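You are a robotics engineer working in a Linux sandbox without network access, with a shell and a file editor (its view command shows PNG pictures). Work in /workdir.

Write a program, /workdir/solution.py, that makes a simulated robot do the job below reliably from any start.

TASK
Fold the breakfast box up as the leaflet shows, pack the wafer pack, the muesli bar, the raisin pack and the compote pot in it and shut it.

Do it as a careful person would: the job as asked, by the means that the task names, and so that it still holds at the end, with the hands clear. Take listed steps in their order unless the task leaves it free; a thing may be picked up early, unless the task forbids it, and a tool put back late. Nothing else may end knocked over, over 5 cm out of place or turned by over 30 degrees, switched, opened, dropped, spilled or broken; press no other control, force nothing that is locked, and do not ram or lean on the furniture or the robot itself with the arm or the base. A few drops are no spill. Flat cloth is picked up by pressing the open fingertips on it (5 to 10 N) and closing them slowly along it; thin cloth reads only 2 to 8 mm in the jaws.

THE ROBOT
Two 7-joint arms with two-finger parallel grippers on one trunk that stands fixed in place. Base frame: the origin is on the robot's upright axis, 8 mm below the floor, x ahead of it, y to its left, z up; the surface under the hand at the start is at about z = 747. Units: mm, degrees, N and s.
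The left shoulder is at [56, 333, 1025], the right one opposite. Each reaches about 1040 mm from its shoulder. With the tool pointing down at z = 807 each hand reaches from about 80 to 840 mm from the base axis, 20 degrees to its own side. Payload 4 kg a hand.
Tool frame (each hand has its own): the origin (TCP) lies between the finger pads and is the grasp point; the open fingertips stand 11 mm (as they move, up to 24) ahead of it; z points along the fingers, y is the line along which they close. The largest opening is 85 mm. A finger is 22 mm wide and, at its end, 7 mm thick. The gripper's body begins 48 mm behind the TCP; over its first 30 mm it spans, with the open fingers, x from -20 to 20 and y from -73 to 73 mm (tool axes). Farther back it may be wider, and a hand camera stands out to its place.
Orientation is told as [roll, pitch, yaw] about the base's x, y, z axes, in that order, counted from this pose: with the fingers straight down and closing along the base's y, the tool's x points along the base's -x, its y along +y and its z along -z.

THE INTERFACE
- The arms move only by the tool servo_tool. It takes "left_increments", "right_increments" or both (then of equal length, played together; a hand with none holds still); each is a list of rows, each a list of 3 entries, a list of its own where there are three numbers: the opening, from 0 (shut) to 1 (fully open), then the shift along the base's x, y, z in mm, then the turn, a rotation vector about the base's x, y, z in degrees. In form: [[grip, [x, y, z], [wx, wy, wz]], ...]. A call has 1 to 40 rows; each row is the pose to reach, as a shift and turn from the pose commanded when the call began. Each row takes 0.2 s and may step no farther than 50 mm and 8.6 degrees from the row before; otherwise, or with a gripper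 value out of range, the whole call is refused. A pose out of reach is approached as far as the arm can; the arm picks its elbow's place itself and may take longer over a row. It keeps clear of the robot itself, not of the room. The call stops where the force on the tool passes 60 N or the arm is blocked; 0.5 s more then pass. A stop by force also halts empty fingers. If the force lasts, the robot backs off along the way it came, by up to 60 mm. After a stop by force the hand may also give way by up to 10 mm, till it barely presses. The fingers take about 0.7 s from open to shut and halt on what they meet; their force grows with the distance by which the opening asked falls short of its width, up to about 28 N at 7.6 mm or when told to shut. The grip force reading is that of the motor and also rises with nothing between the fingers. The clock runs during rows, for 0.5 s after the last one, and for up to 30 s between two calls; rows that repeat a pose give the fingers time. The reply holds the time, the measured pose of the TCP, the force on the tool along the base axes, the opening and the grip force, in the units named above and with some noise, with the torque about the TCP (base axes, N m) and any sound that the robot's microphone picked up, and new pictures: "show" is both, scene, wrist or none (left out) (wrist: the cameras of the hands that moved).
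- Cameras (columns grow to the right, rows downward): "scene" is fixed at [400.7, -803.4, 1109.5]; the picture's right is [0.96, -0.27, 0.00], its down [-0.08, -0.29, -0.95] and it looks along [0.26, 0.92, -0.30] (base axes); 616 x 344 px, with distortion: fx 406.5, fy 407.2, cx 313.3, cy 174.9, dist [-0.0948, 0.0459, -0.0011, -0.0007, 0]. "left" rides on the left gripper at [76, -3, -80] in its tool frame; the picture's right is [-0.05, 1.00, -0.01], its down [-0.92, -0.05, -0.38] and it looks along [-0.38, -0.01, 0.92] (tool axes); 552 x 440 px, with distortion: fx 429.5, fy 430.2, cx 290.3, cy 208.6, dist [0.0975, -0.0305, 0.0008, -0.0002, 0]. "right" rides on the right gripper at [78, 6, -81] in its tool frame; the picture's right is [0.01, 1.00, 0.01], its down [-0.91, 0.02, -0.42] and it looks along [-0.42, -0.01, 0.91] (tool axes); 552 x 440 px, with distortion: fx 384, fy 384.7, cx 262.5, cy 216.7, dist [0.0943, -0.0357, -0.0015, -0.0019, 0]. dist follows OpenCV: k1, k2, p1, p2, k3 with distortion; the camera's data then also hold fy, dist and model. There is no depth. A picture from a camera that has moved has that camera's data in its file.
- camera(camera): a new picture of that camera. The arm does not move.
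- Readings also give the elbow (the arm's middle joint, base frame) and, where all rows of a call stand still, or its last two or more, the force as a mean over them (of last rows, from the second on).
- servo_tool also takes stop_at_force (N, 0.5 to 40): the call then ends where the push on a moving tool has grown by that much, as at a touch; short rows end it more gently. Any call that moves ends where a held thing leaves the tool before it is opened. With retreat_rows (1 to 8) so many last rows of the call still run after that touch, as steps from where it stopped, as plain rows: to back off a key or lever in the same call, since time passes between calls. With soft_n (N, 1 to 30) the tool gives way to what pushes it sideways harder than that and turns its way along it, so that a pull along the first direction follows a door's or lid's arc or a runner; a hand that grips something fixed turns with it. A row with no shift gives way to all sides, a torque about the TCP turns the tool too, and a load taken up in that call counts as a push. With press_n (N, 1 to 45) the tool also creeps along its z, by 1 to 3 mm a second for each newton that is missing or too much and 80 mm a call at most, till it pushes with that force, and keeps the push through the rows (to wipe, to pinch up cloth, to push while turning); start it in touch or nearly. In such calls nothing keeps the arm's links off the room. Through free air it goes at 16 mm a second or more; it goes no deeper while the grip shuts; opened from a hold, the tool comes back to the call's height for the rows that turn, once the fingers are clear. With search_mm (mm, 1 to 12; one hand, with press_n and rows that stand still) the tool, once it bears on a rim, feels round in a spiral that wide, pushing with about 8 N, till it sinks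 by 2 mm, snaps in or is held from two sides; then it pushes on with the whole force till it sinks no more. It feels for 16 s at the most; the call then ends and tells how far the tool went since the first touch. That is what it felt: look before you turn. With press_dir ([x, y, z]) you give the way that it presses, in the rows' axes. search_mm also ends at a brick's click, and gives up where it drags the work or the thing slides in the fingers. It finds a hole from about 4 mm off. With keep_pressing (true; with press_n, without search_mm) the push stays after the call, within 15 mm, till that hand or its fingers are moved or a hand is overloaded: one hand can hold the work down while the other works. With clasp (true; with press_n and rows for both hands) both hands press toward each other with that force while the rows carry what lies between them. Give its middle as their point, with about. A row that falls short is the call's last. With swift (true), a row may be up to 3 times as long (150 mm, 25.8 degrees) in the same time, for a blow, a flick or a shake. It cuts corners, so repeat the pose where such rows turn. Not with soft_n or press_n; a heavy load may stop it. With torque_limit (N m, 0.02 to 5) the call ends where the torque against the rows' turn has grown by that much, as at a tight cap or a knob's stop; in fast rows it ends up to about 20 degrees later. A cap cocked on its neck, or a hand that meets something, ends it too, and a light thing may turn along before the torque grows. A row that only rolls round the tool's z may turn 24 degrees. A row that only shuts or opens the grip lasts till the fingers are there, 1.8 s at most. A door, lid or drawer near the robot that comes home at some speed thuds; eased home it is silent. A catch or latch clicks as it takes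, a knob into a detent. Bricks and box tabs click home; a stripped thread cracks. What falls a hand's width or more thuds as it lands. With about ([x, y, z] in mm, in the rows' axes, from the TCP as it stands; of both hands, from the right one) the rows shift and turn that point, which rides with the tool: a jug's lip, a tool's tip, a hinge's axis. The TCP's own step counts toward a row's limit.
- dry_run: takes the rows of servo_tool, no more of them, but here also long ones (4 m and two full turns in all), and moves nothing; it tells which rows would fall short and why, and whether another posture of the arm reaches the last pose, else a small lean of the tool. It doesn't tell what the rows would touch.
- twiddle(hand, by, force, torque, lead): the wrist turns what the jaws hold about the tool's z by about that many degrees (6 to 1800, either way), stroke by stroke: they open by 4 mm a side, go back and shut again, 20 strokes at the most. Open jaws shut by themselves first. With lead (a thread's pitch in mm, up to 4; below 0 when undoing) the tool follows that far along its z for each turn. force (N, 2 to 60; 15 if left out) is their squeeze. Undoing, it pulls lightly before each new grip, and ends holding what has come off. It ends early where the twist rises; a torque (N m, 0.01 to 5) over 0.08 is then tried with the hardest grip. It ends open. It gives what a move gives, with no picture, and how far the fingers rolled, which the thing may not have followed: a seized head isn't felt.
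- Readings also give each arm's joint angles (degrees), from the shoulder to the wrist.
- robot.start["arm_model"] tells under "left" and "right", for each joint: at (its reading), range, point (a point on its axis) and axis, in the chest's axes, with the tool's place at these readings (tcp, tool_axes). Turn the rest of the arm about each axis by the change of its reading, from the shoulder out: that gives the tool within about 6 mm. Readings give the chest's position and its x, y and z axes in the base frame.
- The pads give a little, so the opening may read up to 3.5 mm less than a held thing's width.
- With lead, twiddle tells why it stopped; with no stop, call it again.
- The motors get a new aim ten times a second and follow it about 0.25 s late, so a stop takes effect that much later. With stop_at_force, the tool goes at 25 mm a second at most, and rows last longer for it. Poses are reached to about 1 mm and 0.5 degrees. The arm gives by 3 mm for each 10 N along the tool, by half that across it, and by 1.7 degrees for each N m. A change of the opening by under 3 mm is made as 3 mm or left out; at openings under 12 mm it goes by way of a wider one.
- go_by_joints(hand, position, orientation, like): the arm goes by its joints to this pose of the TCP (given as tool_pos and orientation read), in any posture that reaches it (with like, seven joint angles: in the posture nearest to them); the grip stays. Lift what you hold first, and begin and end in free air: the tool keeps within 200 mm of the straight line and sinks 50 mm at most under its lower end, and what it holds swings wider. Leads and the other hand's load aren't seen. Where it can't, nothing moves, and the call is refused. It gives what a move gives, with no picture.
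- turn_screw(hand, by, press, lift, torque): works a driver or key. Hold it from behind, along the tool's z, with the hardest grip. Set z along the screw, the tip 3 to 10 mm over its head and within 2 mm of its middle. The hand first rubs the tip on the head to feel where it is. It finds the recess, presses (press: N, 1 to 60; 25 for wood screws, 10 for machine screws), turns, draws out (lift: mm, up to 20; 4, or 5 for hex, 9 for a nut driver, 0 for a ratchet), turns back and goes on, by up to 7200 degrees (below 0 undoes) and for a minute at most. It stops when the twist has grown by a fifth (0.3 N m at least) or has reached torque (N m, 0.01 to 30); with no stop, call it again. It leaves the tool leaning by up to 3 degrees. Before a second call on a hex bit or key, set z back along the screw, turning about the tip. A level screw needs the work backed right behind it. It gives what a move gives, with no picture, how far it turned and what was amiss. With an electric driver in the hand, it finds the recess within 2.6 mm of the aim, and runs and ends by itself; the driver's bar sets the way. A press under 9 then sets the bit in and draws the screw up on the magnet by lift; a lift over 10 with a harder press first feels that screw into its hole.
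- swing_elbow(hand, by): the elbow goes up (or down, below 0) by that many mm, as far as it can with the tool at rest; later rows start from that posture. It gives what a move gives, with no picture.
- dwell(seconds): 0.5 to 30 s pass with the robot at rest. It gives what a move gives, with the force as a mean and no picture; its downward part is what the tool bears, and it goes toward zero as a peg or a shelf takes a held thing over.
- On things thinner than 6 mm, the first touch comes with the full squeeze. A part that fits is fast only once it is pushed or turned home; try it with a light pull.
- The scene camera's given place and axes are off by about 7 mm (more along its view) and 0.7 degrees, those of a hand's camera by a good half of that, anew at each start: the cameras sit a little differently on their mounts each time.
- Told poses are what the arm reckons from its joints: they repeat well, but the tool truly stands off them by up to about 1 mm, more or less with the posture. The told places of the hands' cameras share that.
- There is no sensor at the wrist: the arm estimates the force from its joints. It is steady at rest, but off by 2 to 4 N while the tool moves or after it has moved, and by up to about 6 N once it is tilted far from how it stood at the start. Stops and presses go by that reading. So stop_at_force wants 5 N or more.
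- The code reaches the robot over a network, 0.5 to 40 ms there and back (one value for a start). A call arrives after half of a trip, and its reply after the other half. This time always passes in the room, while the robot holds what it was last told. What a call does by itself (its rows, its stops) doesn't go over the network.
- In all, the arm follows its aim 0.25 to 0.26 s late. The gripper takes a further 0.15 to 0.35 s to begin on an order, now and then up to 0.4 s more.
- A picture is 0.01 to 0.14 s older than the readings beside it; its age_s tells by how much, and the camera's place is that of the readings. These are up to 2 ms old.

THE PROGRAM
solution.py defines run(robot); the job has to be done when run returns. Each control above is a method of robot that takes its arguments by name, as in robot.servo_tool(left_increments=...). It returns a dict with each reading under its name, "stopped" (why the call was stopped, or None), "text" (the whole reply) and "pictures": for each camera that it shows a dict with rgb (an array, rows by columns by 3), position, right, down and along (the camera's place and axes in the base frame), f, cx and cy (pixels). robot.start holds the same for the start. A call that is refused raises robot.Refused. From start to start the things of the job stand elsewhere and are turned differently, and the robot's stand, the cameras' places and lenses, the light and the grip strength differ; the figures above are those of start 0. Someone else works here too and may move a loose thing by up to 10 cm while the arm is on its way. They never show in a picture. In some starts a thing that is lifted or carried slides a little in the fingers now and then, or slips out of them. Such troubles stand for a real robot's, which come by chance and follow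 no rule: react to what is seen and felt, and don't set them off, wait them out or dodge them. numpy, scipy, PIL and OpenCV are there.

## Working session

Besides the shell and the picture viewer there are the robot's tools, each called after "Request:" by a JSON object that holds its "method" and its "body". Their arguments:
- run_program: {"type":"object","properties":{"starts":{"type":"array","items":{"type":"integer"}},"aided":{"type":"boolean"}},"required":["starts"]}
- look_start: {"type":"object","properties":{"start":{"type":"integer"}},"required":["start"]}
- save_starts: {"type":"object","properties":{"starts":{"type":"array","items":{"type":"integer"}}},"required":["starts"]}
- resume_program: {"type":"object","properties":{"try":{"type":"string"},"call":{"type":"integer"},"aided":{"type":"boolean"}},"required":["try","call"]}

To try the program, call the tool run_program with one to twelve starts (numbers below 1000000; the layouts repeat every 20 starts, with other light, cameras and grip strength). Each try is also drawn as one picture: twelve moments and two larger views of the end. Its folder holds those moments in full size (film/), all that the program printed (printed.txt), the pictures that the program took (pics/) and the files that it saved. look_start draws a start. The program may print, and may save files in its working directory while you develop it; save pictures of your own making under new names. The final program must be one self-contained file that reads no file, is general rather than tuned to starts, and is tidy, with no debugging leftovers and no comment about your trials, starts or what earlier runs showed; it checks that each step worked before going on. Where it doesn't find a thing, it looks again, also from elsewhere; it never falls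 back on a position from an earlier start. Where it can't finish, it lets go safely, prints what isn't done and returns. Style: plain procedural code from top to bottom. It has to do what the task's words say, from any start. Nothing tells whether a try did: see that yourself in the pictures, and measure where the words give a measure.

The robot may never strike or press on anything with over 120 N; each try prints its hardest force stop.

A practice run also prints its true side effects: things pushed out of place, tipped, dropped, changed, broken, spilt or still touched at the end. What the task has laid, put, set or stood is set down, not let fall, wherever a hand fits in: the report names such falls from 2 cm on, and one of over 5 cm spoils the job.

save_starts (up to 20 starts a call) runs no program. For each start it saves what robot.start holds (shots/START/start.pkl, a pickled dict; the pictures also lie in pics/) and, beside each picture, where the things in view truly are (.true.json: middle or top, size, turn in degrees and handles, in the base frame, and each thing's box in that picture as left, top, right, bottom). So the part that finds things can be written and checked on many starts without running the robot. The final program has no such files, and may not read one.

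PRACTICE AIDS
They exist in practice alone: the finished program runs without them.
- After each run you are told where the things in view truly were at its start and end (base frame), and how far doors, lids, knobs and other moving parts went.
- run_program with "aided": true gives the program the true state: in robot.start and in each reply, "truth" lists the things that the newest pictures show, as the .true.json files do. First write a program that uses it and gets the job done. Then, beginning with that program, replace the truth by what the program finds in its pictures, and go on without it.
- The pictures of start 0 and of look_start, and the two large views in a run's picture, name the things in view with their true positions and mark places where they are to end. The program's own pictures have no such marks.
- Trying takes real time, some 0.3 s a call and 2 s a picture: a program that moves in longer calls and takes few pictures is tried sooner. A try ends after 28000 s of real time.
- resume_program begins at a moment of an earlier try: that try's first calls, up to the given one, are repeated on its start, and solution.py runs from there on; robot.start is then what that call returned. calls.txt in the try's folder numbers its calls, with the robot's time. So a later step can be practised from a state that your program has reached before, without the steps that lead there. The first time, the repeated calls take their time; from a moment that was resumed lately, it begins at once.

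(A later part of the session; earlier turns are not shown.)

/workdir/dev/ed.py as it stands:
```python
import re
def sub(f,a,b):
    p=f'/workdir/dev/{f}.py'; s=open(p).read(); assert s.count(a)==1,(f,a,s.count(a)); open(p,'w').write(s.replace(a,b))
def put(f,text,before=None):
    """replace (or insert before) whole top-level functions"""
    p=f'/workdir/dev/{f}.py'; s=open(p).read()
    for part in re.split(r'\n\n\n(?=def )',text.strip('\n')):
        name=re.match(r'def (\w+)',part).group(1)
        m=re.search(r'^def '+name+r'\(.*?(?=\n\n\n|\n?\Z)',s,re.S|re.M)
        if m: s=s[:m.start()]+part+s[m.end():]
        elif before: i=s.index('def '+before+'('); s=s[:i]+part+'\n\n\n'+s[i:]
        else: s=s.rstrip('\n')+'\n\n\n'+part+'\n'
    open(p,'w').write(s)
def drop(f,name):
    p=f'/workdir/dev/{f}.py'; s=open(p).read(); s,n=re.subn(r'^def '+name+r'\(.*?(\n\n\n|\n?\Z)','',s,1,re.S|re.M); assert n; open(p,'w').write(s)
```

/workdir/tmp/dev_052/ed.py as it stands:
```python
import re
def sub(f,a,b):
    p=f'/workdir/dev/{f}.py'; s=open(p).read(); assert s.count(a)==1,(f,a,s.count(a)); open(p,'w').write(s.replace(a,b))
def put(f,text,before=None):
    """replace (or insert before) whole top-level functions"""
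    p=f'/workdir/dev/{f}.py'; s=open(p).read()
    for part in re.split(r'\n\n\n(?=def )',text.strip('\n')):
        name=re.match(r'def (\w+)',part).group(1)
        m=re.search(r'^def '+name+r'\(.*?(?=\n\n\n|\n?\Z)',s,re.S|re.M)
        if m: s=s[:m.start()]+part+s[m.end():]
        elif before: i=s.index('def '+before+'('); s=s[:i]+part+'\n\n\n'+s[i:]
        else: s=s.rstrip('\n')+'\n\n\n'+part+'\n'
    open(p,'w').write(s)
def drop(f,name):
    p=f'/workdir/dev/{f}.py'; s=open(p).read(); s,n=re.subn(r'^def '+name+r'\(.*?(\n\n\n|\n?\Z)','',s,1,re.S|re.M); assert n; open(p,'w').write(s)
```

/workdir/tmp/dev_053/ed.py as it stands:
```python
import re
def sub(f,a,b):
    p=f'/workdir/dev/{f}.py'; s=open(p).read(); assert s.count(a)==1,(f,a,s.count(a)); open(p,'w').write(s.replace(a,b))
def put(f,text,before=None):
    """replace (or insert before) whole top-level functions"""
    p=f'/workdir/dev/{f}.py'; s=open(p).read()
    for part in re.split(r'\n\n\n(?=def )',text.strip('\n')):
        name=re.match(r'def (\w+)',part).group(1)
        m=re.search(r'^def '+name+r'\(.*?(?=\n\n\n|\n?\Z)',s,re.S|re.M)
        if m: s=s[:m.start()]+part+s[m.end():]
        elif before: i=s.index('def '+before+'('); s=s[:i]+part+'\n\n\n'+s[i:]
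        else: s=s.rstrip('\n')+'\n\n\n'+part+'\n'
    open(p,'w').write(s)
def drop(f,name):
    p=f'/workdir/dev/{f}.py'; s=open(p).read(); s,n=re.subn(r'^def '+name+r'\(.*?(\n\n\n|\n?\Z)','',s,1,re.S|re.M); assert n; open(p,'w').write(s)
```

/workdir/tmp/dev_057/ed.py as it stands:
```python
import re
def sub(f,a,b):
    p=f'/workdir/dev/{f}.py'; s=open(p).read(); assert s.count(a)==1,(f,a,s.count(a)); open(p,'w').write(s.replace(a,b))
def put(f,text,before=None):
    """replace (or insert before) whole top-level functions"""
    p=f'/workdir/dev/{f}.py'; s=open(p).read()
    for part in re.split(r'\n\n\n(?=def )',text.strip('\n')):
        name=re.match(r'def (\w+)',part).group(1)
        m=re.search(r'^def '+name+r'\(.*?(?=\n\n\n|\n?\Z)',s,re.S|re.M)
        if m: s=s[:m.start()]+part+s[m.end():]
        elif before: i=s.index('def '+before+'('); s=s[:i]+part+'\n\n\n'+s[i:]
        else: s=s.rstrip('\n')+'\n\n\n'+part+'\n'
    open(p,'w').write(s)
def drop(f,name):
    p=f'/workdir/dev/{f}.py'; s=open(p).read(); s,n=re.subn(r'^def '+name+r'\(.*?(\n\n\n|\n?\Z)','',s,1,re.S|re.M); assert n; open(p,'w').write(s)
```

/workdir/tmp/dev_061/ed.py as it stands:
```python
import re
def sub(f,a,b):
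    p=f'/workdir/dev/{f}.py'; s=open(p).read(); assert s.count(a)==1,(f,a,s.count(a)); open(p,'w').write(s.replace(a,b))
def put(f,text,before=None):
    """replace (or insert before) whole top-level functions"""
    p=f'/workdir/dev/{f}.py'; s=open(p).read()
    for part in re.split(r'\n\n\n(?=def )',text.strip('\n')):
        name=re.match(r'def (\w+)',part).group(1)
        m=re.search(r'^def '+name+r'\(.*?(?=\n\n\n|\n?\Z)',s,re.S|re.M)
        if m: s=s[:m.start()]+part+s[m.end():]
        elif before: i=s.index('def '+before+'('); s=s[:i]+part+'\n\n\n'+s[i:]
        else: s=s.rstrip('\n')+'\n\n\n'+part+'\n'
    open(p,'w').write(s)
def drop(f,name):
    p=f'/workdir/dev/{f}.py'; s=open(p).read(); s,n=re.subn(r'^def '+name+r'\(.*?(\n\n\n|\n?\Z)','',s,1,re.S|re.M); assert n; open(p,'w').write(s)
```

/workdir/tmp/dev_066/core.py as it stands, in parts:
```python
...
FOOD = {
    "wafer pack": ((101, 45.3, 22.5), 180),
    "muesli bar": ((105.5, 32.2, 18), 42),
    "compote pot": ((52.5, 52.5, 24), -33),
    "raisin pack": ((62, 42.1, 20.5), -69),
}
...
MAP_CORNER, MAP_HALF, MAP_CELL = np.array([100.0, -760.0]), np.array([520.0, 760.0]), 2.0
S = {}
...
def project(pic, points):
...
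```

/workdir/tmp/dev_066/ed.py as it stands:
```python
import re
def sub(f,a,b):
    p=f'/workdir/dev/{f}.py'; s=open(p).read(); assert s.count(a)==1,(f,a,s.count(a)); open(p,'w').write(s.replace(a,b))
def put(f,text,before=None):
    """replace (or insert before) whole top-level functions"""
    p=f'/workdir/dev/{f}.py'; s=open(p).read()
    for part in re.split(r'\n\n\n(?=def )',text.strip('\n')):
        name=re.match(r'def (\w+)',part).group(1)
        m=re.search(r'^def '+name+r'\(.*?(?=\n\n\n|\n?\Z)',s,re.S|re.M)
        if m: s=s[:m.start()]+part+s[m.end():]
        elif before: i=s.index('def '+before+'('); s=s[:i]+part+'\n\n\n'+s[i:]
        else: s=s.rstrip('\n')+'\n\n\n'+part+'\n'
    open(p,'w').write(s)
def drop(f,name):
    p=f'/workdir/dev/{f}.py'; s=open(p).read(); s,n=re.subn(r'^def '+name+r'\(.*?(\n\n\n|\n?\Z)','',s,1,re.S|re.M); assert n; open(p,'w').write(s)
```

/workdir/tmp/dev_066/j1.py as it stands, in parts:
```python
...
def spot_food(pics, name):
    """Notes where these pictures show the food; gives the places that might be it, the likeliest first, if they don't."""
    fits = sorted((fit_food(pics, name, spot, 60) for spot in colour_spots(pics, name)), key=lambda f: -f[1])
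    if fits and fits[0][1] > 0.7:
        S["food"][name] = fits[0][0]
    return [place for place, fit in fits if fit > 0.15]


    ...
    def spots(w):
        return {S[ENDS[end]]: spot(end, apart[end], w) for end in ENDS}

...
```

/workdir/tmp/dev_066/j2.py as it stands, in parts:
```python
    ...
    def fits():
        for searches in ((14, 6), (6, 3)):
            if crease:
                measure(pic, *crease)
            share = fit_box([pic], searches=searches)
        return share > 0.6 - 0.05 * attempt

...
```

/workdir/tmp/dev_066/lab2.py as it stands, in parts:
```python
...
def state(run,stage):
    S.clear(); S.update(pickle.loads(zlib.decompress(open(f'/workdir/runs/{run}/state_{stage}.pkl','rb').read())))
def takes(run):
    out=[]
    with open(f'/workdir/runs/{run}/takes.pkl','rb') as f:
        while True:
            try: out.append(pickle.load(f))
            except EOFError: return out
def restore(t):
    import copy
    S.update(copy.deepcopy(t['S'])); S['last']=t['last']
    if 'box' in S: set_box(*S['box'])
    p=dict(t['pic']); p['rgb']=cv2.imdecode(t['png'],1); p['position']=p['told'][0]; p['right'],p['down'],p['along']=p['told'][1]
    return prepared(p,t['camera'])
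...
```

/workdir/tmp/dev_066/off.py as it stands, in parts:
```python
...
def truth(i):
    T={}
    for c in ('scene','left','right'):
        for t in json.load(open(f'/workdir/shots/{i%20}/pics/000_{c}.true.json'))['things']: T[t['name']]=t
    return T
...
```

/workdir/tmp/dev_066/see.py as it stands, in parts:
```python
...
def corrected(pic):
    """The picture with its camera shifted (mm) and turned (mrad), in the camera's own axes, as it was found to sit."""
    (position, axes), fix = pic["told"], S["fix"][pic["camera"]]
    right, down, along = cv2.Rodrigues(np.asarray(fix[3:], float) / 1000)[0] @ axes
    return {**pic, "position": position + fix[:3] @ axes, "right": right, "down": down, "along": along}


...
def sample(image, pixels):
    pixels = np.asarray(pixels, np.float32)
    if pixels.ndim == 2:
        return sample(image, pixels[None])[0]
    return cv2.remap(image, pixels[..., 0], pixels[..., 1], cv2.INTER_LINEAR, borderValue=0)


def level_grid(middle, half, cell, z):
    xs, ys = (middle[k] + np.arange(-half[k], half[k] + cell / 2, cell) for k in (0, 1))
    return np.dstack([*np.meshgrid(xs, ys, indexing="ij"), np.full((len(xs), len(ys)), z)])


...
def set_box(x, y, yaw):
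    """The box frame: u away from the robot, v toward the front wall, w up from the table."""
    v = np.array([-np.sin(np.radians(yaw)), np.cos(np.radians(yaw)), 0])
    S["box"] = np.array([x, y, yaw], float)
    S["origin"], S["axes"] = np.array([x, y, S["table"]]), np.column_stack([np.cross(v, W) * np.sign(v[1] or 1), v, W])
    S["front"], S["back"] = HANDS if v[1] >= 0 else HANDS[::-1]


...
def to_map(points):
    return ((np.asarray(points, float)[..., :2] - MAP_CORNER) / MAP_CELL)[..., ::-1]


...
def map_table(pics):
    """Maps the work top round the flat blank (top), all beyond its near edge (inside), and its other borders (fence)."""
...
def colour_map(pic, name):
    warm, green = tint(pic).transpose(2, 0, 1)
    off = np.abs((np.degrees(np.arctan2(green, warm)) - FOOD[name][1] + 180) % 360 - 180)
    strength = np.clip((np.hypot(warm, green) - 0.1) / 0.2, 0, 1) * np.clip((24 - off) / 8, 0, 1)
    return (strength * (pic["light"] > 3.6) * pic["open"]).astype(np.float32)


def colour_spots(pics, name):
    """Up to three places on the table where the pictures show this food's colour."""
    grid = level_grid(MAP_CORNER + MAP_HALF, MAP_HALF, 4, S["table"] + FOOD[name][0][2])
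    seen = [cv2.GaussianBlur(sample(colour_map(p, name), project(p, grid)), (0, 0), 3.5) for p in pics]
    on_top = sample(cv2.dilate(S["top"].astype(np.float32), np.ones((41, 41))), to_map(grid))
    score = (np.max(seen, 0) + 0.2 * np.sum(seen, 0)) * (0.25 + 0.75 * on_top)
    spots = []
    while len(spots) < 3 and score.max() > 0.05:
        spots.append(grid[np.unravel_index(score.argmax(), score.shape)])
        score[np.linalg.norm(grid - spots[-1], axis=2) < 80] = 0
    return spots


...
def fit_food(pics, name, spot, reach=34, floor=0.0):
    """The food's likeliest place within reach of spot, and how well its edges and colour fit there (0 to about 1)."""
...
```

Request:
{"method": "run_program", "body": {"starts": [200], "aided": true}}

```text
start 200: the program ran to its end; ended at 174 s after 100 calls; force stops 0; side effects: none; picture: runs/067_start200/film.png
truly, at the start (base frame, mm): breakfast box middle [575.0, 158.0, 749.0], turned 160.0 degrees; wafer pack middle [576.0, 552.0, 759.0], turned 95.0 degrees; breakfast box inside top [575.0, 156.0, 750.0], turned 160.0 degrees; muesli bar middle [598.0, -304.0, 756.0], turned -143.0 degrees; raisin pack middle [443.0, 451.0, 757.0], turned -25.0 degrees; compote pot middle [802.0, -235.0, 760.0], turned 172.0 degrees; breakfast box lid middle [499.0, -50.0, 749.0], turned to 0.0 degrees (shut 90.0, open 0.0); breakfast box right lid wing middle [392.0, -15.0, 749.0], turned to 0.0 degrees (shut 90.0, open 0.0); breakfast box lid flap middle [464.0, -147.0, 749.0], turned to 0.0 degrees (shut 90.0, open 0.0); breakfast box back wall middle [536.0, 51.0, 749.0], turned to -0.0 degrees (shut 90.0, open 0.0); breakfast box right back ear middle [421.0, 94.0, 749.0], turned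 to 0.0 degrees (shut 90.0, open 0.0); breakfast box left lid wing middle [604.0, -92.0, 749.0], turned to 0.0 degrees (shut 90.0, open 0.0); breakfast box left back ear middle [652.0, 10.0, 749.0], turned to 0.0 degrees (shut 90.0, open 0.0); breakfast box right front ear middle [498.0, 306.0, 749.0], turned to -0.0 degrees (shut 90.0, open 0.0); breakfast box right side middle [459.0, 200.0, 749.0], turned to 0.0 degrees (shut 90.0, open 0.0); breakfast box front wall middle [614.0, 264.0, 749.0], turned to -0.0 degrees (shut 90.0, open 0.0)
truly, at the end (base frame, mm): breakfast box middle [575.0, 158.0, 749.0], turned 160.0 degrees; wafer pack middle [576.0, 552.0, 759.0], turned 95.0 degrees; breakfast box inside top [575.0, 156.0, 751.0], turned 160.0 degrees; muesli bar middle [598.0, -304.0, 756.0], turned -143.0 degrees; raisin pack middle [443.0, 451.0, 757.0], turned -25.0 degrees; compote pot middle [802.0, -235.0, 760.0], turned 172.0 degrees; short divider middle [614.0, -560.0, 771.0], turned 4.0 degrees; long divider middle [617.0, -599.0, 771.0], turned 4.0 degrees; breakfast box right front ear middle [498.0, 306.0, 749.0], turned to 0.0 degrees (shut 90.0, open 0.0); short divider middle [619.0, -637.0, 771.0], turned 4.0 degrees; divider holder middle [619.0, -637.0, 755.0], turned -86.0 degrees; long divider middle [622.0, -676.0, 771.0], turned 4.0 degrees; breakfast box inner wall middle [635.0, 320.0, 749.0], turned to -0.0 degrees (shut 90.0, open 0.0); breakfast box wall top middle [624.0, 292.0, 749.0], turned to -0.0 degrees (shut 90.0, open 0.0); short divider middle [625.0, -714.0, 771.0], turned 4.0 degrees; breakfast box front wall middle [614.0, 264.0, 749.0], turned to 0.0 degrees (shut 90.0, open 0.0)
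truly, parts that move: breakfast box lid turns from 90 (shut) to 0 (open) degrees: 0 at the start, 0 to 0 on the way, -0 at the end; breakfast box right lid wing turns from 90 (shut) to 0 (open) degrees: 0 at the start, 0 to 0 on the way, 0 at the end; breakfast box lid flap turns from 90 (shut) to 0 (open) degrees: 0 at the start, 0 to 0 on the way, 0 at the end; breakfast box back wall turns from 90 (shut) to 0 (open) degrees: -0 at the start, -0 to -0 on the way, 0 at the end; breakfast box right back ear turns from 90 (shut) to 0 (open) degrees: 0 at the start, 0 to 0 on the way, 0 at the end; breakfast box left lid wing turns from 90 (shut) to 0 (open) degrees: 0 at the start, 0 to 0 on the way, 0 at the end; breakfast box left back ear turns from 90 (shut) to 0 (open) degrees: 0 at the start, 0 to 0 on the way, 0 at the end; breakfast box right front ear turns from 90 (shut) to 0 (open) degrees: -0 at the start, -0 to -0 on the way, 0 at the end
```

```bash
cd /workdir && nproc && cat > dev/ev_spots.py <<'E'
from lab2 import *
import os,re,multiprocessing as mp
def surveys():
    out={}
    for d in sorted(glob.glob('/workdir/runs/*')):
        r=os.path.basename(d); n=int(r.split('_')[0]); m=re.search(r'start(\d+)$',r)
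        if n>=44 and m and os.path.exists(d+'/takes.pkl') and 'look_round' in open(d+'/log.txt').read(3000) and '<survey' in open(d+'/log.txt').read(3000): out[int(m[1])]=r
    return dict(sorted(out.items()))
def load(run):
    T=[]
    with open(f'/workdir/runs/{run}/takes.pkl','rb') as f:
        while len(T)<13:
            try: T.append(pickle.load(f))
            except EOFError: break
    S.clear()
    pics=[restore(t) for t in T[:12]]
    if os.path.exists(f'/workdir/runs/{run}/state_survey.pkl'): state(run,'survey')
    else: restore(T[12])
    set_box(*S['box']); pics=[corrected(p) for p in pics]; map_table(pics)
    return pics,T[11]['truth']
def one(item):
    k,run=item
    try: pics,tr=load(run)
    except Exception as e: return f'{run} {e!r}'
    tr={**truth(k),**tr}; s=run+':'
    for name in FOOD:
        if name not in tr: s+=' ?'; continue
        c=np.array(tr[name]['centre'][:2]); sp=colour_spots(pics,name); fits=[fit_food(pics,name,x,60) for x in sp]
        ok=[i for i,f in enumerate(fits) if f[0] is not None and np.linalg.norm(f[0][:2]-c)<8]
        s+=f"  {name[0]} r{ok[0] if ok else 'X'} q{max([fits[i][1] for i in ok],default=0):.2f} f{max([f[1] for i,f in enumerate(fits) if i not in ok],default=0):.2f}"
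    return s
if __name__=='__main__':
    cv2.setNumThreads(1)
    with mp.Pool(4) as p:
        for s in p.imap(one,surveys().items()): print(s)
E
cd dev && time python3 ev_spots.py
```

```text
2
053_start0:  w r0 q0.84 f0.00  m r0 q0.80 f0.00  c r0 q1.22 f0.30  r r0 q1.07 f0.00
053_start1:  w r0 q1.17 f0.00  m r0 q1.12 f0.00  c r0 q0.99 f0.25  r r0 q0.99 f0.00
053_start2:  w r0 q1.11 f0.00  m r0 q1.02 f0.00  c r0 q1.21 f0.32  r r0 q1.09 f0.00
053_start3:  w r0 q0.99 f0.00  m r0 q0.95 f0.00  c r0 q1.19 f0.00  r r0 q0.83 f0.00
053_start4:  w r0 q1.06 f0.70  m r0 q1.08 f0.13  c r0 q1.21 f0.25  r r0 q1.11 f0.00
053_start5:  w r0 q0.95 f0.00  m r0 q0.91 f0.00  c r0 q1.20 f0.00  r r0 q0.92 f0.27
053_start6:  w r0 q1.15 f0.00  m r0 q0.88 f0.00  c r0 q1.22 f0.21  r r0 q1.11 f0.00
053_start7:  w r0 q1.00 f0.00  m r0 q0.91 f0.00  c r0 q1.23 f0.26  r r0 q1.10 f0.00
053_start8:  w r0 q1.07 f0.00  m r0 q1.00 f0.00  c r0 q1.24 f0.22  r r0 q0.81 f0.00
053_start9:  w r0 q1.14 f0.77  m r0 q1.08 f0.00  c r0 q1.25 f0.00  r r0 q0.91 f0.00
055_start10:  w r0 q1.15 f0.00  m r0 q0.79 f0.00  c r0 q1.19 f0.00  r r0 q1.14 f0.00
055_start11:  w r0 q1.12 f0.00  m r0 q0.77 f0.00  c r0 q1.24 f0.00  r r0 q1.06 f0.00
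055_start12:  w r0 q1.19 f0.00  m r0 q1.06 f0.00  c r2 q1.23 f0.53  r r0 q1.17 f0.00
055_start13:  w r0 q1.14 f0.00  m r0 q0.88 f0.00  c r0 q1.21 f0.26  r r0 q0.98 f0.00
055_start14:  w r0 q1.10 f0.00  m r0 q1.05 f0.00  c r0 q1.25 f0.31  r r0 q0.94 f0.00
055_start15:  w r0 q1.09 f0.00  m r0 q0.93 f0.00  c r0 q1.19 f0.26  r r0 q1.03 f0.00
055_start16:  w r0 q0.97 f0.00  m r0 q1.03 f0.00  c r0 q1.25 f0.23  r r0 q1.08 f0.00
055_start17:  w r0 q0.99 f0.00  m r0 q0.81 f0.00  c r1 q1.09 f0.40  r r0 q1.11 f0.00
055_start18:  w r0 q1.08 f0.00  m r0 q0.84 f0.00  c r0 q1.24 f0.28  r r0 q1.06 f0.00
055_start19:  w r0 q0.97 f0.00  m r0 q1.01 f0.15  c r0 q0.88 f0.25  r r0 q1.09 f0.00
062_start20:  w r0 q1.13 f0.00  m r0 q0.94 f0.00  c r0 q1.24 f0.29  r r0 q1.06 f0.00
062_start21:  w r0 q1.01 f0.00  m r0 q1.00 f0.00  c r0 q1.09 f0.23  r r0 q1.07 f0.00
058_start22:  w r0 q1.14 f0.00  m r0 q0.95 f0.00  c r0 q1.23 f0.28  r r0 q1.08 f0.00
062_start23:  w r0 q1.07 f0.00  m r0 q0.94 f0.00  c r0 q1.20 f0.27  r r0 q0.95 f0.32
058_start26:  w r0 q1.06 f0.00  m r0 q0.91 f0.00  c r0 q1.23 f0.00  r r0 q1.12 f0.00
058_start30:  w r0 q1.07 f0.00  m r0 q0.74 f0.00  c r0 q1.19 f0.27  r r0 q1.12 f0.00
058_start31:  w r0 q1.17 f0.00  m r0 q1.07 f0.00  c r0 q1.14 f0.27  r r0 q0.97 f0.34
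058_start33:  w r0 q1.14 f0.00  m r0 q0.92 f0.00  c r0 q1.23 f0.00  r r0 q1.04 f0.00
058_start34:  w r0 q1.14 f0.00  m r0 q1.00 f0.00  c r0 q1.21 f0.00  r r0 q0.88 f0.00
058_start35:  w r0 q1.08 f0.00  m r0 q0.93 f0.00  c r0 q1.23 f0.25  r r0 q1.03 f0.00
058_start36:  w r0 q0.98 f0.66  m r0 q1.17 f0.00  c r0 q1.25 f0.22  r r0 q1.08 f0.46
058_start37:  w r0 q0.94 f0.00  m rX q0.00 f0.14  c r0 q1.13 f0.37  r r0 q1.12 f0.29
058_start39:  w r0 q1.02 f0.00  m r0 q1.07 f0.00  c r0 q1.05 f0.22  r r0 q1.07 f0.00
061_start40:  w r0 q1.03 f0.00  m r0 q1.02 f0.00  c r0 q1.24 f0.30  r r0 q1.04 f0.00
063_start41:  w r0 q1.12 f0.00  m r0 q1.01 f0.00  c r0 q1.14 f0.00  r r0 q1.14 f0.00
061_start42:  w r0 q1.11 f0.80  m r0 q0.94 f0.00  c r0 q1.24 f0.27  r r0 q1.07 f0.00
061_start43:  w r0 q1.05 f0.00  m r0 q0.85 f0.00  c r0 q1.21 f0.00  r r0 q0.89 f0.00
061_start44:  w r0 q1.06 f0.00  m r0 q1.04 f0.00  c r0 q1.25 f0.29  r r0 q1.11 f0.00
063_start45:  w r0 q0.97 f0.00  m r0 q1.02 f0.00  c r0 q1.21 f0.00  r r0 q1.00 f0.00
063_start46:  w r0 q1.13 f0.00  m r0 q0.95 f0.00  c r0 q1.23 f0.27  r r0 q1.12 f0.29
061_start47:  w r0 q0.80 f0.00  m r0 q1.02 f0.00  c r0 q1.21 f0.28  r r0 q0.98 f0.00
061_start48:  w r0 q1.14 f0.00  m r0 q0.94 f0.00  c r0 q1.24 f0.21  r r0 q0.87 f0.00
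063_start49:  w r0 q1.05 f0.00  m r0 q1.04 f0.00  c r0 q1.25 f0.00  r r0 q0.71 f0.00
063_start50:  w r0 q1.13 f0.00  m r0 q0.76 f0.00  c r0 q1.25 f0.29  r r0 q1.17 f0.00
063_start51:  w r0 q1.13 f0.00  m r0 q0.95 f0.00  c r0 q1.16 f0.27  r r0 q1.09 f0.00
063_start52:  w r0 q1.10 f0.00  m r0 q1.14 f0.00  c r2 q1.25 f0.55  r r0 q1.08 f0.00
063_start53:  w r0 q1.06 f0.00  m r0 q0.86 f0.00  c r0 q1.23 f0.00  r r0 q1.06 f0.00
065_start100:  w r0 q0.78 f0.00  m r0 q0.97 f0.67  c r0 q1.23 f0.28  r r0 q0.98 f0.34
065_start102:  w r0 q1.12 f0.00  m r0 q0.97 f0.00  c r0 q1.20 f0.31  r r0 q1.05 f0.00
065_start103:  w r0 q1.11 f0.00  m r0 q0.87 f0.00  c r0 q1.20 f0.30  r r0 q0.84 f0.00
065_start106:  w r0 q1.13 f0.82  m r0 q1.00 f0.00  c r0 q1.25 f0.27  r r0 q1.10 f0.00
065_start110:  w r0 q1.10 f0.00  m r0 q0.75 f0.00  c r0 q1.19 f0.00  r r0 q1.16 f0.00
065_start112:  w r0 q1.13 f0.00  m r0 q1.03 f0.00  c r2 q1.15 f0.57  r r0 q1.07 f0.44
065_start114:  w r0 q1.10 f0.00  m r0 q1.02 f0.19  c r0 q1.19 f0.00  r r0 q0.86 f0.32
065_start115:  w r0 q1.05 f0.00  m r0 q1.02 f0.00  c r0 q1.23 f0.26  r r0 q1.11 f0.00
065_start117:  w r0 q1.01 f0.00  m r0 q0.95 f0.00  c r1 q1.15 f0.52  r r0 q1.09 f0.23
065_start118:  w r0 q1.01 f0.00  m r0 q0.75 f0.00  c r0 q1.22 f0.00  r r0 q0.98 f0.00
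067_start200:  w r0 q1.00 f0.37  m r0 q0.97 f0.00  c rX q0.00 f0.42  r r0 q1.04 f0.00
real	3m28.993s
user	6m38.819s
sys	0m14.016s
```

```bash
cd /workdir/dev && cat > ev2.py <<'E'
from ev_spots import *
def spots_from(score,grid,n=25):
    score=score.copy(); spots=[]
    while len(spots)<n and score.max()>0.05:
        spots.append(grid[np.unravel_index(score.argmax(),score.shape)]); score[np.linalg.norm(grid-spots[-1],axis=2)<80]=0
    return spots
def one(item):
    k,run=item; pics,tr=load(run); tr={**truth(k),**tr}; s=''; bad=False
    for name in FOOD:
        c=np.array(tr[name]['centre'][:2])
        grid = level_grid(MAP_CORNER + MAP_HALF, MAP_HALF, 4, S["table"] + FOOD[name][0][2])
        raw=[sample(colour_map(p, name), project(p, grid)) for p in pics]
        on_top = sample(cv2.dilate(S["top"].astype(np.float32), np.ones((41, 41))), to_map(grid))
        inside=sample(S["inside"].astype(np.float32), to_map(grid))
        s+='  '+name[0]
        for sub in (raw,raw[:6]):
          s+=' '
          for v in range(4):
            seen=[cv2.GaussianBlur(r*(inside if v in(1,3) else 1),(0,0),3.5) for r in sub]
            if v>=2: seen=[np.maximum(x-2*cv2.GaussianBlur(r,(0,0),14),0) for x,r in zip(seen,sub)]
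            sp=spots_from((np.max(seen, 0) + 0.2 * np.sum(seen, 0)) * (0.25 + 0.75 * on_top),grid)
            ok=[i for i,x in enumerate(sp) if np.abs(x[:2]-c).max()<58]
            s+=f"{ok[0] if ok else 'X'}/{len(sp)},"; bad|=not ok or ok[0]>0
    return run+s if bad else ''
if __name__=='__main__':
    cv2.setNumThreads(1)
    with mp.Pool(2) as p:
        for s in p.imap(one,surveys().items()):
            if s: print(s)
E
time python3 ev2.py
```

```text
055_start12  w 0/3,0/3,0/2,0/2, 0/2,0/2,0/2,0/2,  m 0/2,0/2,0/2,0/2, 0/2,0/2,0/2,0/2,  c 2/4,2/4,0/3,0/3, 2/4,2/4,0/3,0/3,  r 0/1,0/1,0/1,0/1, 0/1,0/1,0/1,0/1,
055_start17  w 0/2,0/2,0/2,0/2, 0/2,0/2,0/2,0/2,  m 0/2,0/2,0/2,0/2, 0/2,0/2,0/2,0/2,  c 1/5,1/3,0/3,0/2, 1/2,1/2,0/2,0/2,  r 0/1,0/1,0/1,0/1, 0/1,0/1,0/1,0/1,
058_start37  w 0/3,0/3,0/2,0/2, 0/2,0/2,0/2,0/2,  m 7/16,7/16,0/9,0/9, 0/10,0/10,0/8,0/8,  c 0/7,0/3,0/4,0/3, 0/5,0/3,0/3,0/3,  r 0/2,0/2,0/2,0/2, 0/2,0/2,0/2,0/2,
063_start52  w 0/3,0/3,0/2,0/2, 0/2,0/2,0/2,0/2,  m 0/1,0/1,0/1,0/1, 0/1,0/1,0/1,0/1,  c 2/16,2/15,0/3,0/3, 2/15,2/15,0/3,0/3,  r 0/1,0/1,0/1,0/1, 0/1,0/1,0/1,0/1,
065_start112  w 0/3,0/3,0/2,0/2, 0/2,0/2,0/2,0/2,  m 0/2,0/2,0/2,0/2, 0/2,0/2,0/1,0/1,  c 2/5,2/5,2/4,2/4, 2/5,2/5,2/4,2/4,  r 0/2,0/2,0/2,0/2, 0/2,0/2,0/2,0/2,
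065_start117  w 0/1,0/1,0/2,0/2, 0/1,0/1,0/1,0/1,  m 0/2,0/2,0/2,0/2, 0/2,0/2,0/2,0/2,  c 1/4,1/4,0/3,0/3, 1/3,1/3,1/3,1/3,  r 0/2,0/2,0/2,0/2, 0/1,0/1,0/1,0/1,
067_start200  w 0/3,0/3,0/3,0/3, 0/3,0/3,0/3,0/3,  m 0/2,0/2,0/2,0/2, 0/2,0/2,0/2,0/2,  c 5/25,0/25,0/25,0/17, 4/25,0/25,0/24,0/15,  r 0/1,0/1,0/1,0/1, 0/1,0/1,0/1,0/1,
real	1m25.545s
user	2m35.958s
sys	0m12.502s
```

```bash
cd /workdir/dev && python3 - <<'E'
from ed import *
sub('see.py','''"""Up to three places on the table where the pictures show this food's colour."""''','''"""Up to eight places on the table where the pictures show a small patch of this food's colour."""''')
sub('see.py','''    seen = [cv2.GaussianBlur(sample(colour_map(p, name), project(p, grid)), (0, 0), 3.5) for p in pics]
''','''    seen = [sample(colour_map(p, name), project(p, grid)) for p in pics]
    seen = [np.maximum(cv2.GaussianBlur(m, (0, 0), 3.5) - 2 * cv2.GaussianBlur(m, (0, 0), 14), 0) for m in seen]
''')
sub('see.py','while len(spots) < 3 and','while len(spots) < 8 and')
sub('j1.py','return [place for place, fit in fits if fit > 0.15]','return [place for place, fit in fits[:3] if fit > 0.15]')
E
time python3 ev_spots.py > ../tmp/spots.txt; grep -E "r[1-9X] |f0\.[6-9]|f1\.|q0\.[0-7]" ../tmp/spots.txt; cd .. && ./M
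```

```text
053_start4:  w r0 q1.06 f0.70  m r0 q1.08 f0.13  c r0 q1.21 f0.25  r r0 q1.11 f0.00
053_start9:  w r0 q1.14 f0.77  m r0 q1.08 f0.00  c r0 q1.25 f0.00  r r0 q0.91 f0.00
055_start10:  w r0 q1.15 f0.00  m r0 q0.79 f0.00  c r0 q1.19 f0.00  r r0 q1.14 f0.00
055_start11:  w r0 q1.12 f0.00  m r0 q0.77 f0.00  c r0 q1.24 f0.00  r r0 q1.06 f0.00
055_start12:  w r0 q1.19 f0.00  m r0 q1.06 f0.00  c r2 q1.23 f0.53  r r0 q1.17 f0.00
055_start17:  w r0 q0.99 f0.00  m r0 q0.81 f0.00  c r1 q1.09 f0.40  r r0 q1.11 f0.00
058_start30:  w r0 q1.07 f0.00  m r0 q0.74 f0.00  c r0 q1.19 f0.27  r r0 q1.12 f0.00
058_start36:  w r0 q0.98 f0.66  m r0 q1.17 f0.00  c r0 q1.25 f0.22  r r0 q1.08 f0.46
058_start37:  w r0 q0.94 f0.00  m rX q0.00 f0.14  c r0 q1.13 f0.37  r r0 q1.12 f0.29
061_start42:  w r0 q1.11 f0.80  m r0 q0.94 f0.00  c r0 q1.24 f0.27  r r0 q1.07 f0.00
063_start49:  w r0 q1.05 f0.00  m r0 q1.04 f0.00  c r0 q1.25 f0.00  r r0 q0.71 f0.00
063_start50:  w r0 q1.13 f0.00  m r0 q0.76 f0.00  c r0 q1.25 f0.29  r r0 q1.17 f0.00
063_start52:  w r0 q1.10 f0.00  m r0 q1.14 f0.00  c r2 q1.25 f0.55  r r0 q1.08 f0.00
065_start100:  w r0 q0.78 f0.00  m r0 q0.97 f0.67  c r0 q1.23 f0.28  r r0 q0.98 f0.34
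065_start106:  w r0 q1.13 f0.82  m r0 q1.00 f0.00  c r0 q1.25 f0.27  r r0 q1.10 f0.00
065_start110:  w r0 q1.10 f0.00  m r0 q0.75 f0.00  c r0 q1.19 f0.00  r r0 q1.16 f0.00
065_start112:  w r0 q1.13 f0.00  m r0 q1.03 f0.00  c r2 q1.15 f0.57  r r0 q1.07 f0.44
065_start117:  w r0 q1.01 f0.00  m r0 q0.95 f0.00  c r1 q1.15 f0.52  r r0 q1.09 f0.23
065_start118:  w r0 q1.01 f0.00  m r0 q0.75 f0.00  c r0 q1.22 f0.00  r r0 q0.98 f0.00
067_start200:  w r0 q1.00 f0.37  m r0 q0.97 f0.00  c rX q0.00 f0.42  r r0 q1.04 f0.00Traceback (most recent call last):
  File "<stdin>", line 2, in <module>
  File "/workdir/dev/ed.py", line 3, in sub
    p=f'/workdir/dev/{f}.py'; s=open(p).read(); assert s.count(a)==1,(f,a,s.count(a)); open(p,'w').write(s.replace(a,b))
                                ~~~~^^^
FileNotFoundError: [Errno 2] No such file or directory: '/workdir/dev/see.py.py'

real	3m8.635s
user	5m59.909s
sys	0m12.686s
```

```bash
cd /workdir/dev && python3 - <<'E' &&
from ed import *
sub('see','''"""Up to three places on the table where the pictures show this food's colour."""''','''"""Up to eight places on the table where the pictures show a small patch of this food's colour."""''')
sub('see','''    seen = [cv2.GaussianBlur(sample(colour_map(p, name), project(p, grid)), (0, 0), 3.5) for p in pics]
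''','''    seen = [sample(colour_map(p, name), project(p, grid)) for p in pics]
    seen = [np.maximum(cv2.GaussianBlur(m, (0, 0), 3.5) - 2 * cv2.GaussianBlur(m, (0, 0), 14), 0) for m in seen]
''')
sub('see','while len(spots) < 3 and','while len(spots) < 8 and')
sub('j1','return [place for place, fit in fits if fit > 0.15]','return [place for place, fit in fits[:3] if fit > 0.15]')
E
time python3 ev_spots.py > ../tmp/spots.txt; grep -E "r[1-9X] " ../tmp/spots.txt; grep -oE "[wmcr] r. q\S+ f0\.[5-9]." ../tmp/spots.txt | tr '\n' ';'; cd .. && ./M
```

```text
065_start112:  w r0 q1.13 f0.00  m r0 q1.03 f0.00  c r2 q1.15 f0.57  r r0 q1.07 f0.44
c r0 q1.23 f0.53;c r0 q1.25 f0.55;c r2 q1.15 f0.57;c r0 q1.15 f0.52;
real	3m22.074s
user	6m23.258s
sys	0m13.113s
```

Request:
{"method": "run_program", "body": {"starts": [200,210,211,212,213,214,215,216,217,218,219,232], "aided": true}}

```text
start 200: the program ran to its end; ended at 934 s after 512 calls; force stops 0; side effects: none; picture: runs/068_start200/film.png
truly, at the start (base frame, mm): breakfast box middle [575.0, 158.0, 749.0], turned 160.0 degrees; wafer pack middle [576.0, 552.0, 759.0], turned 95.0 degrees; breakfast box inside top [575.0, 156.0, 750.0], turned 160.0 degrees; muesli bar middle [598.0, -304.0, 756.0], turned -143.0 degrees; raisin pack middle [443.0, 451.0, 757.0], turned -25.0 degrees; compote pot middle [802.0, -235.0, 760.0], turned 172.0 degrees; breakfast box lid middle [499.0, -50.0, 749.0], turned to 0.0 degrees (shut 90.0, open 0.0); breakfast box right lid wing middle [392.0, -15.0, 749.0], turned to 0.0 degrees (shut 90.0, open 0.0); breakfast box lid flap middle [464.0, -147.0, 749.0], turned to 0.0 degrees (shut 90.0, open 0.0); breakfast box back wall middle [536.0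, 51.0, 749.0], turned to -0.0 degrees (shut 90.0, open 0.0); breakfast box right back ear middle [421.0, 94.0, 749.0], turned to 0.0 degrees (shut 90.0, open 0.0); breakfast box left lid wing middle [604.0, -92.0, 749.0], turned to 0.0 degrees (shut 90.0, open 0.0); breakfast box left back ear middle [652.0, 10.0, 749.0], turned to 0.0 degrees (shut 90.0, open 0.0); breakfast box right front ear middle [498.0, 306.0, 749.0], turned to -0.0 degrees (shut 90.0, open 0.0); breakfast box right side middle [459.0, 200.0, 749.0], turned to 0.0 degrees (shut 90.0, open 0.0); breakfast box front wall middle [614.0, 264.0, 749.0], turned to -0.0 degrees (shut 90.0, open 0.0)
truly, at the end (base frame, mm): breakfast box middle [484.0, 112.0, 749.0], turned -180.0 degrees; short divider middle [614.0, -560.0, 771.0], turned 4.0 degrees; long divider middle [617.0, -599.0, 771.0], turned 4.0 degrees; short divider middle [619.0, -637.0, 771.0], turned 4.0 degrees; divider holder middle [619.0, -637.0, 755.0], turned -86.0 degrees; breakfast box wall top middle [483.0, 196.0, 802.0], turned to 85.6 degrees (shut 90.0, open 0.0); long divider middle [622.0, -676.0, 771.0], turned 4.0 degrees; breakfast box front wall middle [483.0, 199.0, 776.0], turned to 89.5 degrees (shut 90.0, open 0.0); breakfast box inner wall middle [483.0, 192.0, 776.0], turned to 93.6 degrees (shut 90.0, open 0.0); breakfast box lid flap middle [483.0, 188.0, 778.0], turned to 88.1 degrees (shut 90.0, open 0.0); short divider middle [625.0, -714.0, 771.0], turned 4.0 degrees; breakfast box left front ear middle [551.0, 196.0, 776.0], turned to 89.6 degrees (shut 90.0, open 0.0); breakfast box lid middle [484.0, 106.0, 801.0], turned to 91.9 degrees (shut 90.0, open 0.0)
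truly, parts that move: breakfast box lid turns from 90 (shut) to 0 (open) degrees: 0 at the start, -1.6 to 91.9 on the way, 91.9 at the end; breakfast box right lid wing turns from 90 (shut) to 0 (open) degrees: 0 at the start, 0 to 164.3 on the way, 95 at the end; breakfast box lid flap turns from 90 (shut) to 0 (open) degrees: 0 at the start, 0 to 122.5 on the way, 88.1 at the end; breakfast box back wall turns from 90 (shut) to 0 (open) degrees: -0 at the start, -0 to 90.5 on the way, 88.8 at the end; breakfast box right back ear turns from 90 (shut) to 0 (open) degrees: 0 at the start, -33.5 to 146.8 on the way, 89.5 at the end; breakfast box left lid wing turns from 90 (shut) to 0 (open) degrees: 0 at the start, 0 to 167.6 on the way, 96.6 at the end; breakfast box left back ear turns from 90 (shut) to 0 (open) degrees: 0 at the start, -29.9 to 148.6 on the way, 89.5 at the end; breakfast box right front ear turns from 90 (shut) to 0 (open) degrees: -0 at the start, -33.6 to 148.6 on the way, 89.6 at the end

start 210: the program ran to its end; ended at 1080 s after 621 calls; force stops 0; side effects: none; picture: runs/068_start210/film.png
truly, at the start (base frame, mm): breakfast box middle [465.0, -18.0, 748.0], turned 180.0 degrees; wafer pack middle [352.0, 321.0, 757.0], turned 93.0 degrees; breakfast box inside top [465.0, -20.0, 749.0], turned 180.0 degrees; muesli bar middle [638.0, 262.0, 755.0], turned 2.0 degrees; raisin pack middle [282.0, -214.0, 757.0], turned -127.0 degrees; compote pot middle [463.0, -476.0, 758.0], turned -58.0 degrees; breakfast box lid middle [463.0, -239.0, 748.0], turned to 0.0 degrees (shut 90.0, open 0.0); breakfast box left lid wing middle [576.0, -244.0, 748.0], turned to 0.0 degrees (shut 90.0, open 0.0); breakfast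 box lid flap middle [463.0, -343.0, 748.0], turned to 0.0 degrees (shut 90.0, open 0.0); breakfast box back wall middle [464.0, -131.0, 748.0], turned to -0.0 degrees (shut 90.0, open 0.0); breakfast box wall top middle [466.0, 125.0, 748.0], turned to -0.0 degrees (shut 90.0, open 0.0); breakfast box inner wall middle [466.0, 154.0, 748.0], turned to -0.0 degrees (shut 90.0, open 0.0); breakfast box front wall middle [466.0, 95.0, 748.0], turned to -0.0 degrees (shut 90.0, open 0.0); breakfast box right lid wing middle [351.0, -242.0, 748.0], turned to 0.0 degrees (shut 90.0, open 0.0); breakfast box left back ear middle [587.0, -132.0, 748.0], turned to 0.0 degrees (shut 90.0, open 0.0); breakfast box right front ear middle [343.0, 95.0, 748.0], turned to -0.0 degrees (shut 90.0, open 0.0)
truly, at the end (base frame, mm): breakfast box middle [419.0, 92.0, 748.0], turned -179.0 degrees; short divider middle [382.0, -751.0, 770.0], turned -5.0 degrees; breakfast box wall top middle [417.0, 176.0, 801.0], turned to 87.7 degrees (shut 90.0, open 0.0); breakfast box front wall middle [417.0, 179.0, 775.0], turned to 89.5 degrees (shut 90.0, open 0.0); breakfast box inner wall middle [417.0, 172.0, 775.0], turned to 91.5 degrees (shut 90.0, open 0.0); breakfast box lid flap middle [417.0, 168.0, 778.0], turned to 88.5 degrees (shut 90.0, open 0.0); long divider middle [392.0, -791.0, 770.0], turned -5.0 degrees
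truly, parts that move: breakfast box lid turns from 90 (shut) to 0 (open) degrees: 0 at the start, 0 to 91.5 on the way, 91.5 at the end; breakfast box left lid wing turns from 90 (shut) to 0 (open) degrees: 0 at the start, 0 to 169.9 on the way, 98.2 at the end; breakfast box lid flap turns from 90 (shut) to 0 (open) degrees: 0 at the start, 0 to 112.1 on the way, 88.5 at the end; breakfast box back wall turns from 90 (shut) to 0 (open) degrees: -0 at the start, -0.1 to 90.5 on the way, 88.8 at the end; breakfast box wall top turns from 90 (shut) to 0 (open) degrees: -0 at the start, -0.1 to 106 on the way, 87.7 at the end; breakfast box inner wall turns from 90 (shut) to 0 (open) degrees: -0 at the start, -0 to 109.3 on the way, 91.5 at the end; breakfast box front wall turns from 90 (shut) to 0 (open) degrees: -0 at the start, -0 to 90.6 on the way, 89.5 at the end; breakfast box right lid wing turns from 90 (shut) to 0 (open) degrees: 0 at the start, 0 to 164.6 on the way, 95.1 at the end

start 211: the program ran to its end; ended at 972 s after 541 calls; force stops 0; side effects: none; picture: runs/068_start211/film.png
truly, at the start (base frame, mm): breakfast box middle [405.0, -5.0, 742.0], turned 174.0 degrees; wafer pack middle [370.0, 458.0, 752.0], turned -25.0 degrees; breakfast box inside top [405.0, -6.0, 743.0], turned 174.0 degrees; muesli bar middle [555.0, 366.0, 750.0], turned 61.0 degrees; raisin pack middle [431.0, -482.0, 750.0], turned 74.0 degrees; compote pot middle [517.0, -421.0, 753.0], turned 38.0 degrees; breakfast box inner wall middle [422.0, 167.0, 742.0], turned to -0.0 degrees (shut 90.0, open 0.0); breakfast box left front ear middle [539.0, 95.0, 742.0], turned to -0.0 degrees (shut 90.0, open 0.0); breakfast box wall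 top middle [419.0, 138.0, 742.0], turned to -0.0 degrees (shut 90.0, open 0.0); breakfast box front wall middle [416.0, 108.0, 742.0], turned to -0.0 degrees (shut 90.0, open 0.0); breakfast box left lid wing middle [494.0, -239.0, 742.0], turned to 0.0 degrees (shut 90.0, open 0.0); breakfast box lid middle [383.0, -225.0, 742.0], turned to 0.0 degrees (shut 90.0, open 0.0); breakfast box lid flap middle [372.0, -328.0, 742.0], turned to 0.0 degrees (shut 90.0, open 0.0); breakfast box left back ear middle [516.0, -129.0, 742.0], turned to 0.0 degrees (shut 90.0, open 0.0); breakfast box back wall middle [394.0, -117.0, 742.0], turned to -0.0 degrees (shut 90.0, open 0.0); breakfast box left side middle [527.0, -17.0, 742.0], turned to 0.0 degrees (shut 90.0, open 0.0)
truly, at the end (base frame, mm): breakfast box middle [427.0, 96.0, 742.0], turned 180.0 degrees; short divider middle [453.0, -658.0, 765.0], turned -1.0 degrees; long divider middle [452.0, -699.0, 765.0], turned -1.0 degrees; short divider middle [452.0, -741.0, 765.0], turned -1.0 degrees; divider holder middle [452.0, -741.0, 749.0], turned -91.0 degrees; breakfast box wall top middle [427.0, 179.0, 795.0], turned to 85.1 degrees (shut 90.0, open 0.0); long divider middle [451.0, -782.0, 765.0], turned -1.0 degrees; breakfast box front wall middle [427.0, 183.0, 768.0], turned to 89.5 degrees (shut 90.0, open 0.0); breakfast box left front ear middle [495.0, 179.0, 769.0], turned to 89.6 degrees (shut 90.0, open 0.0); breakfast box inner wall middle [427.0, 176.0, 769.0], turned to 94.1 degrees (shut 90.0, open 0.0); breakfast box lid flap middle [427.0, 171.0, 772.0], turned to 87.6 degrees (shut 90.0, open 0.0); short divider middle [450.0, -823.0, 765.0], turned -1.0 degrees
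truly, parts that move: breakfast box inner wall turns from 90 (shut) to 0 (open) degrees: -0 at the start, -1.4 to 108.8 on the way, 94.1 at the end; breakfast box left front ear turns from 90 (shut) to 0 (open) degrees: -0 at the start, -28.1 to 146.6 on the way, 89.6 at the end; breakfast box wall top turns from 90 (shut) to 0 (open) degrees: -0 at the start, -0.1 to 103.3 on the way, 85.1 at the end; breakfast box front wall turns from 90 (shut) to 0 (open) degrees: -0 at the start, -0 to 90.5 on the way, 89.5 at the end; breakfast box left lid wing turns from 90 (shut) to 0 (open) degrees: 0 at the start, 0 to 168.1 on the way, 97 at the end; breakfast box lid turns from 90 (shut) to 0 (open) degrees: 0 at the start, -1.5 to 92.3 on the way, 92.3 at the end; breakfast box lid flap turns from 90 (shut) to 0 (open) degrees: 0 at the start, 0 to 114.3 on the way, 87.6 at the end; breakfast box left back ear turns from 90 (shut) to 0 (open) degrees: 0 at the start, -28.1 to 148.7 on the way, 89.5 at the end

start 212: the program ran to its end; ended at 976 s after 538 calls; force stops 0; side effects: none; picture: runs/068_start212/film.png
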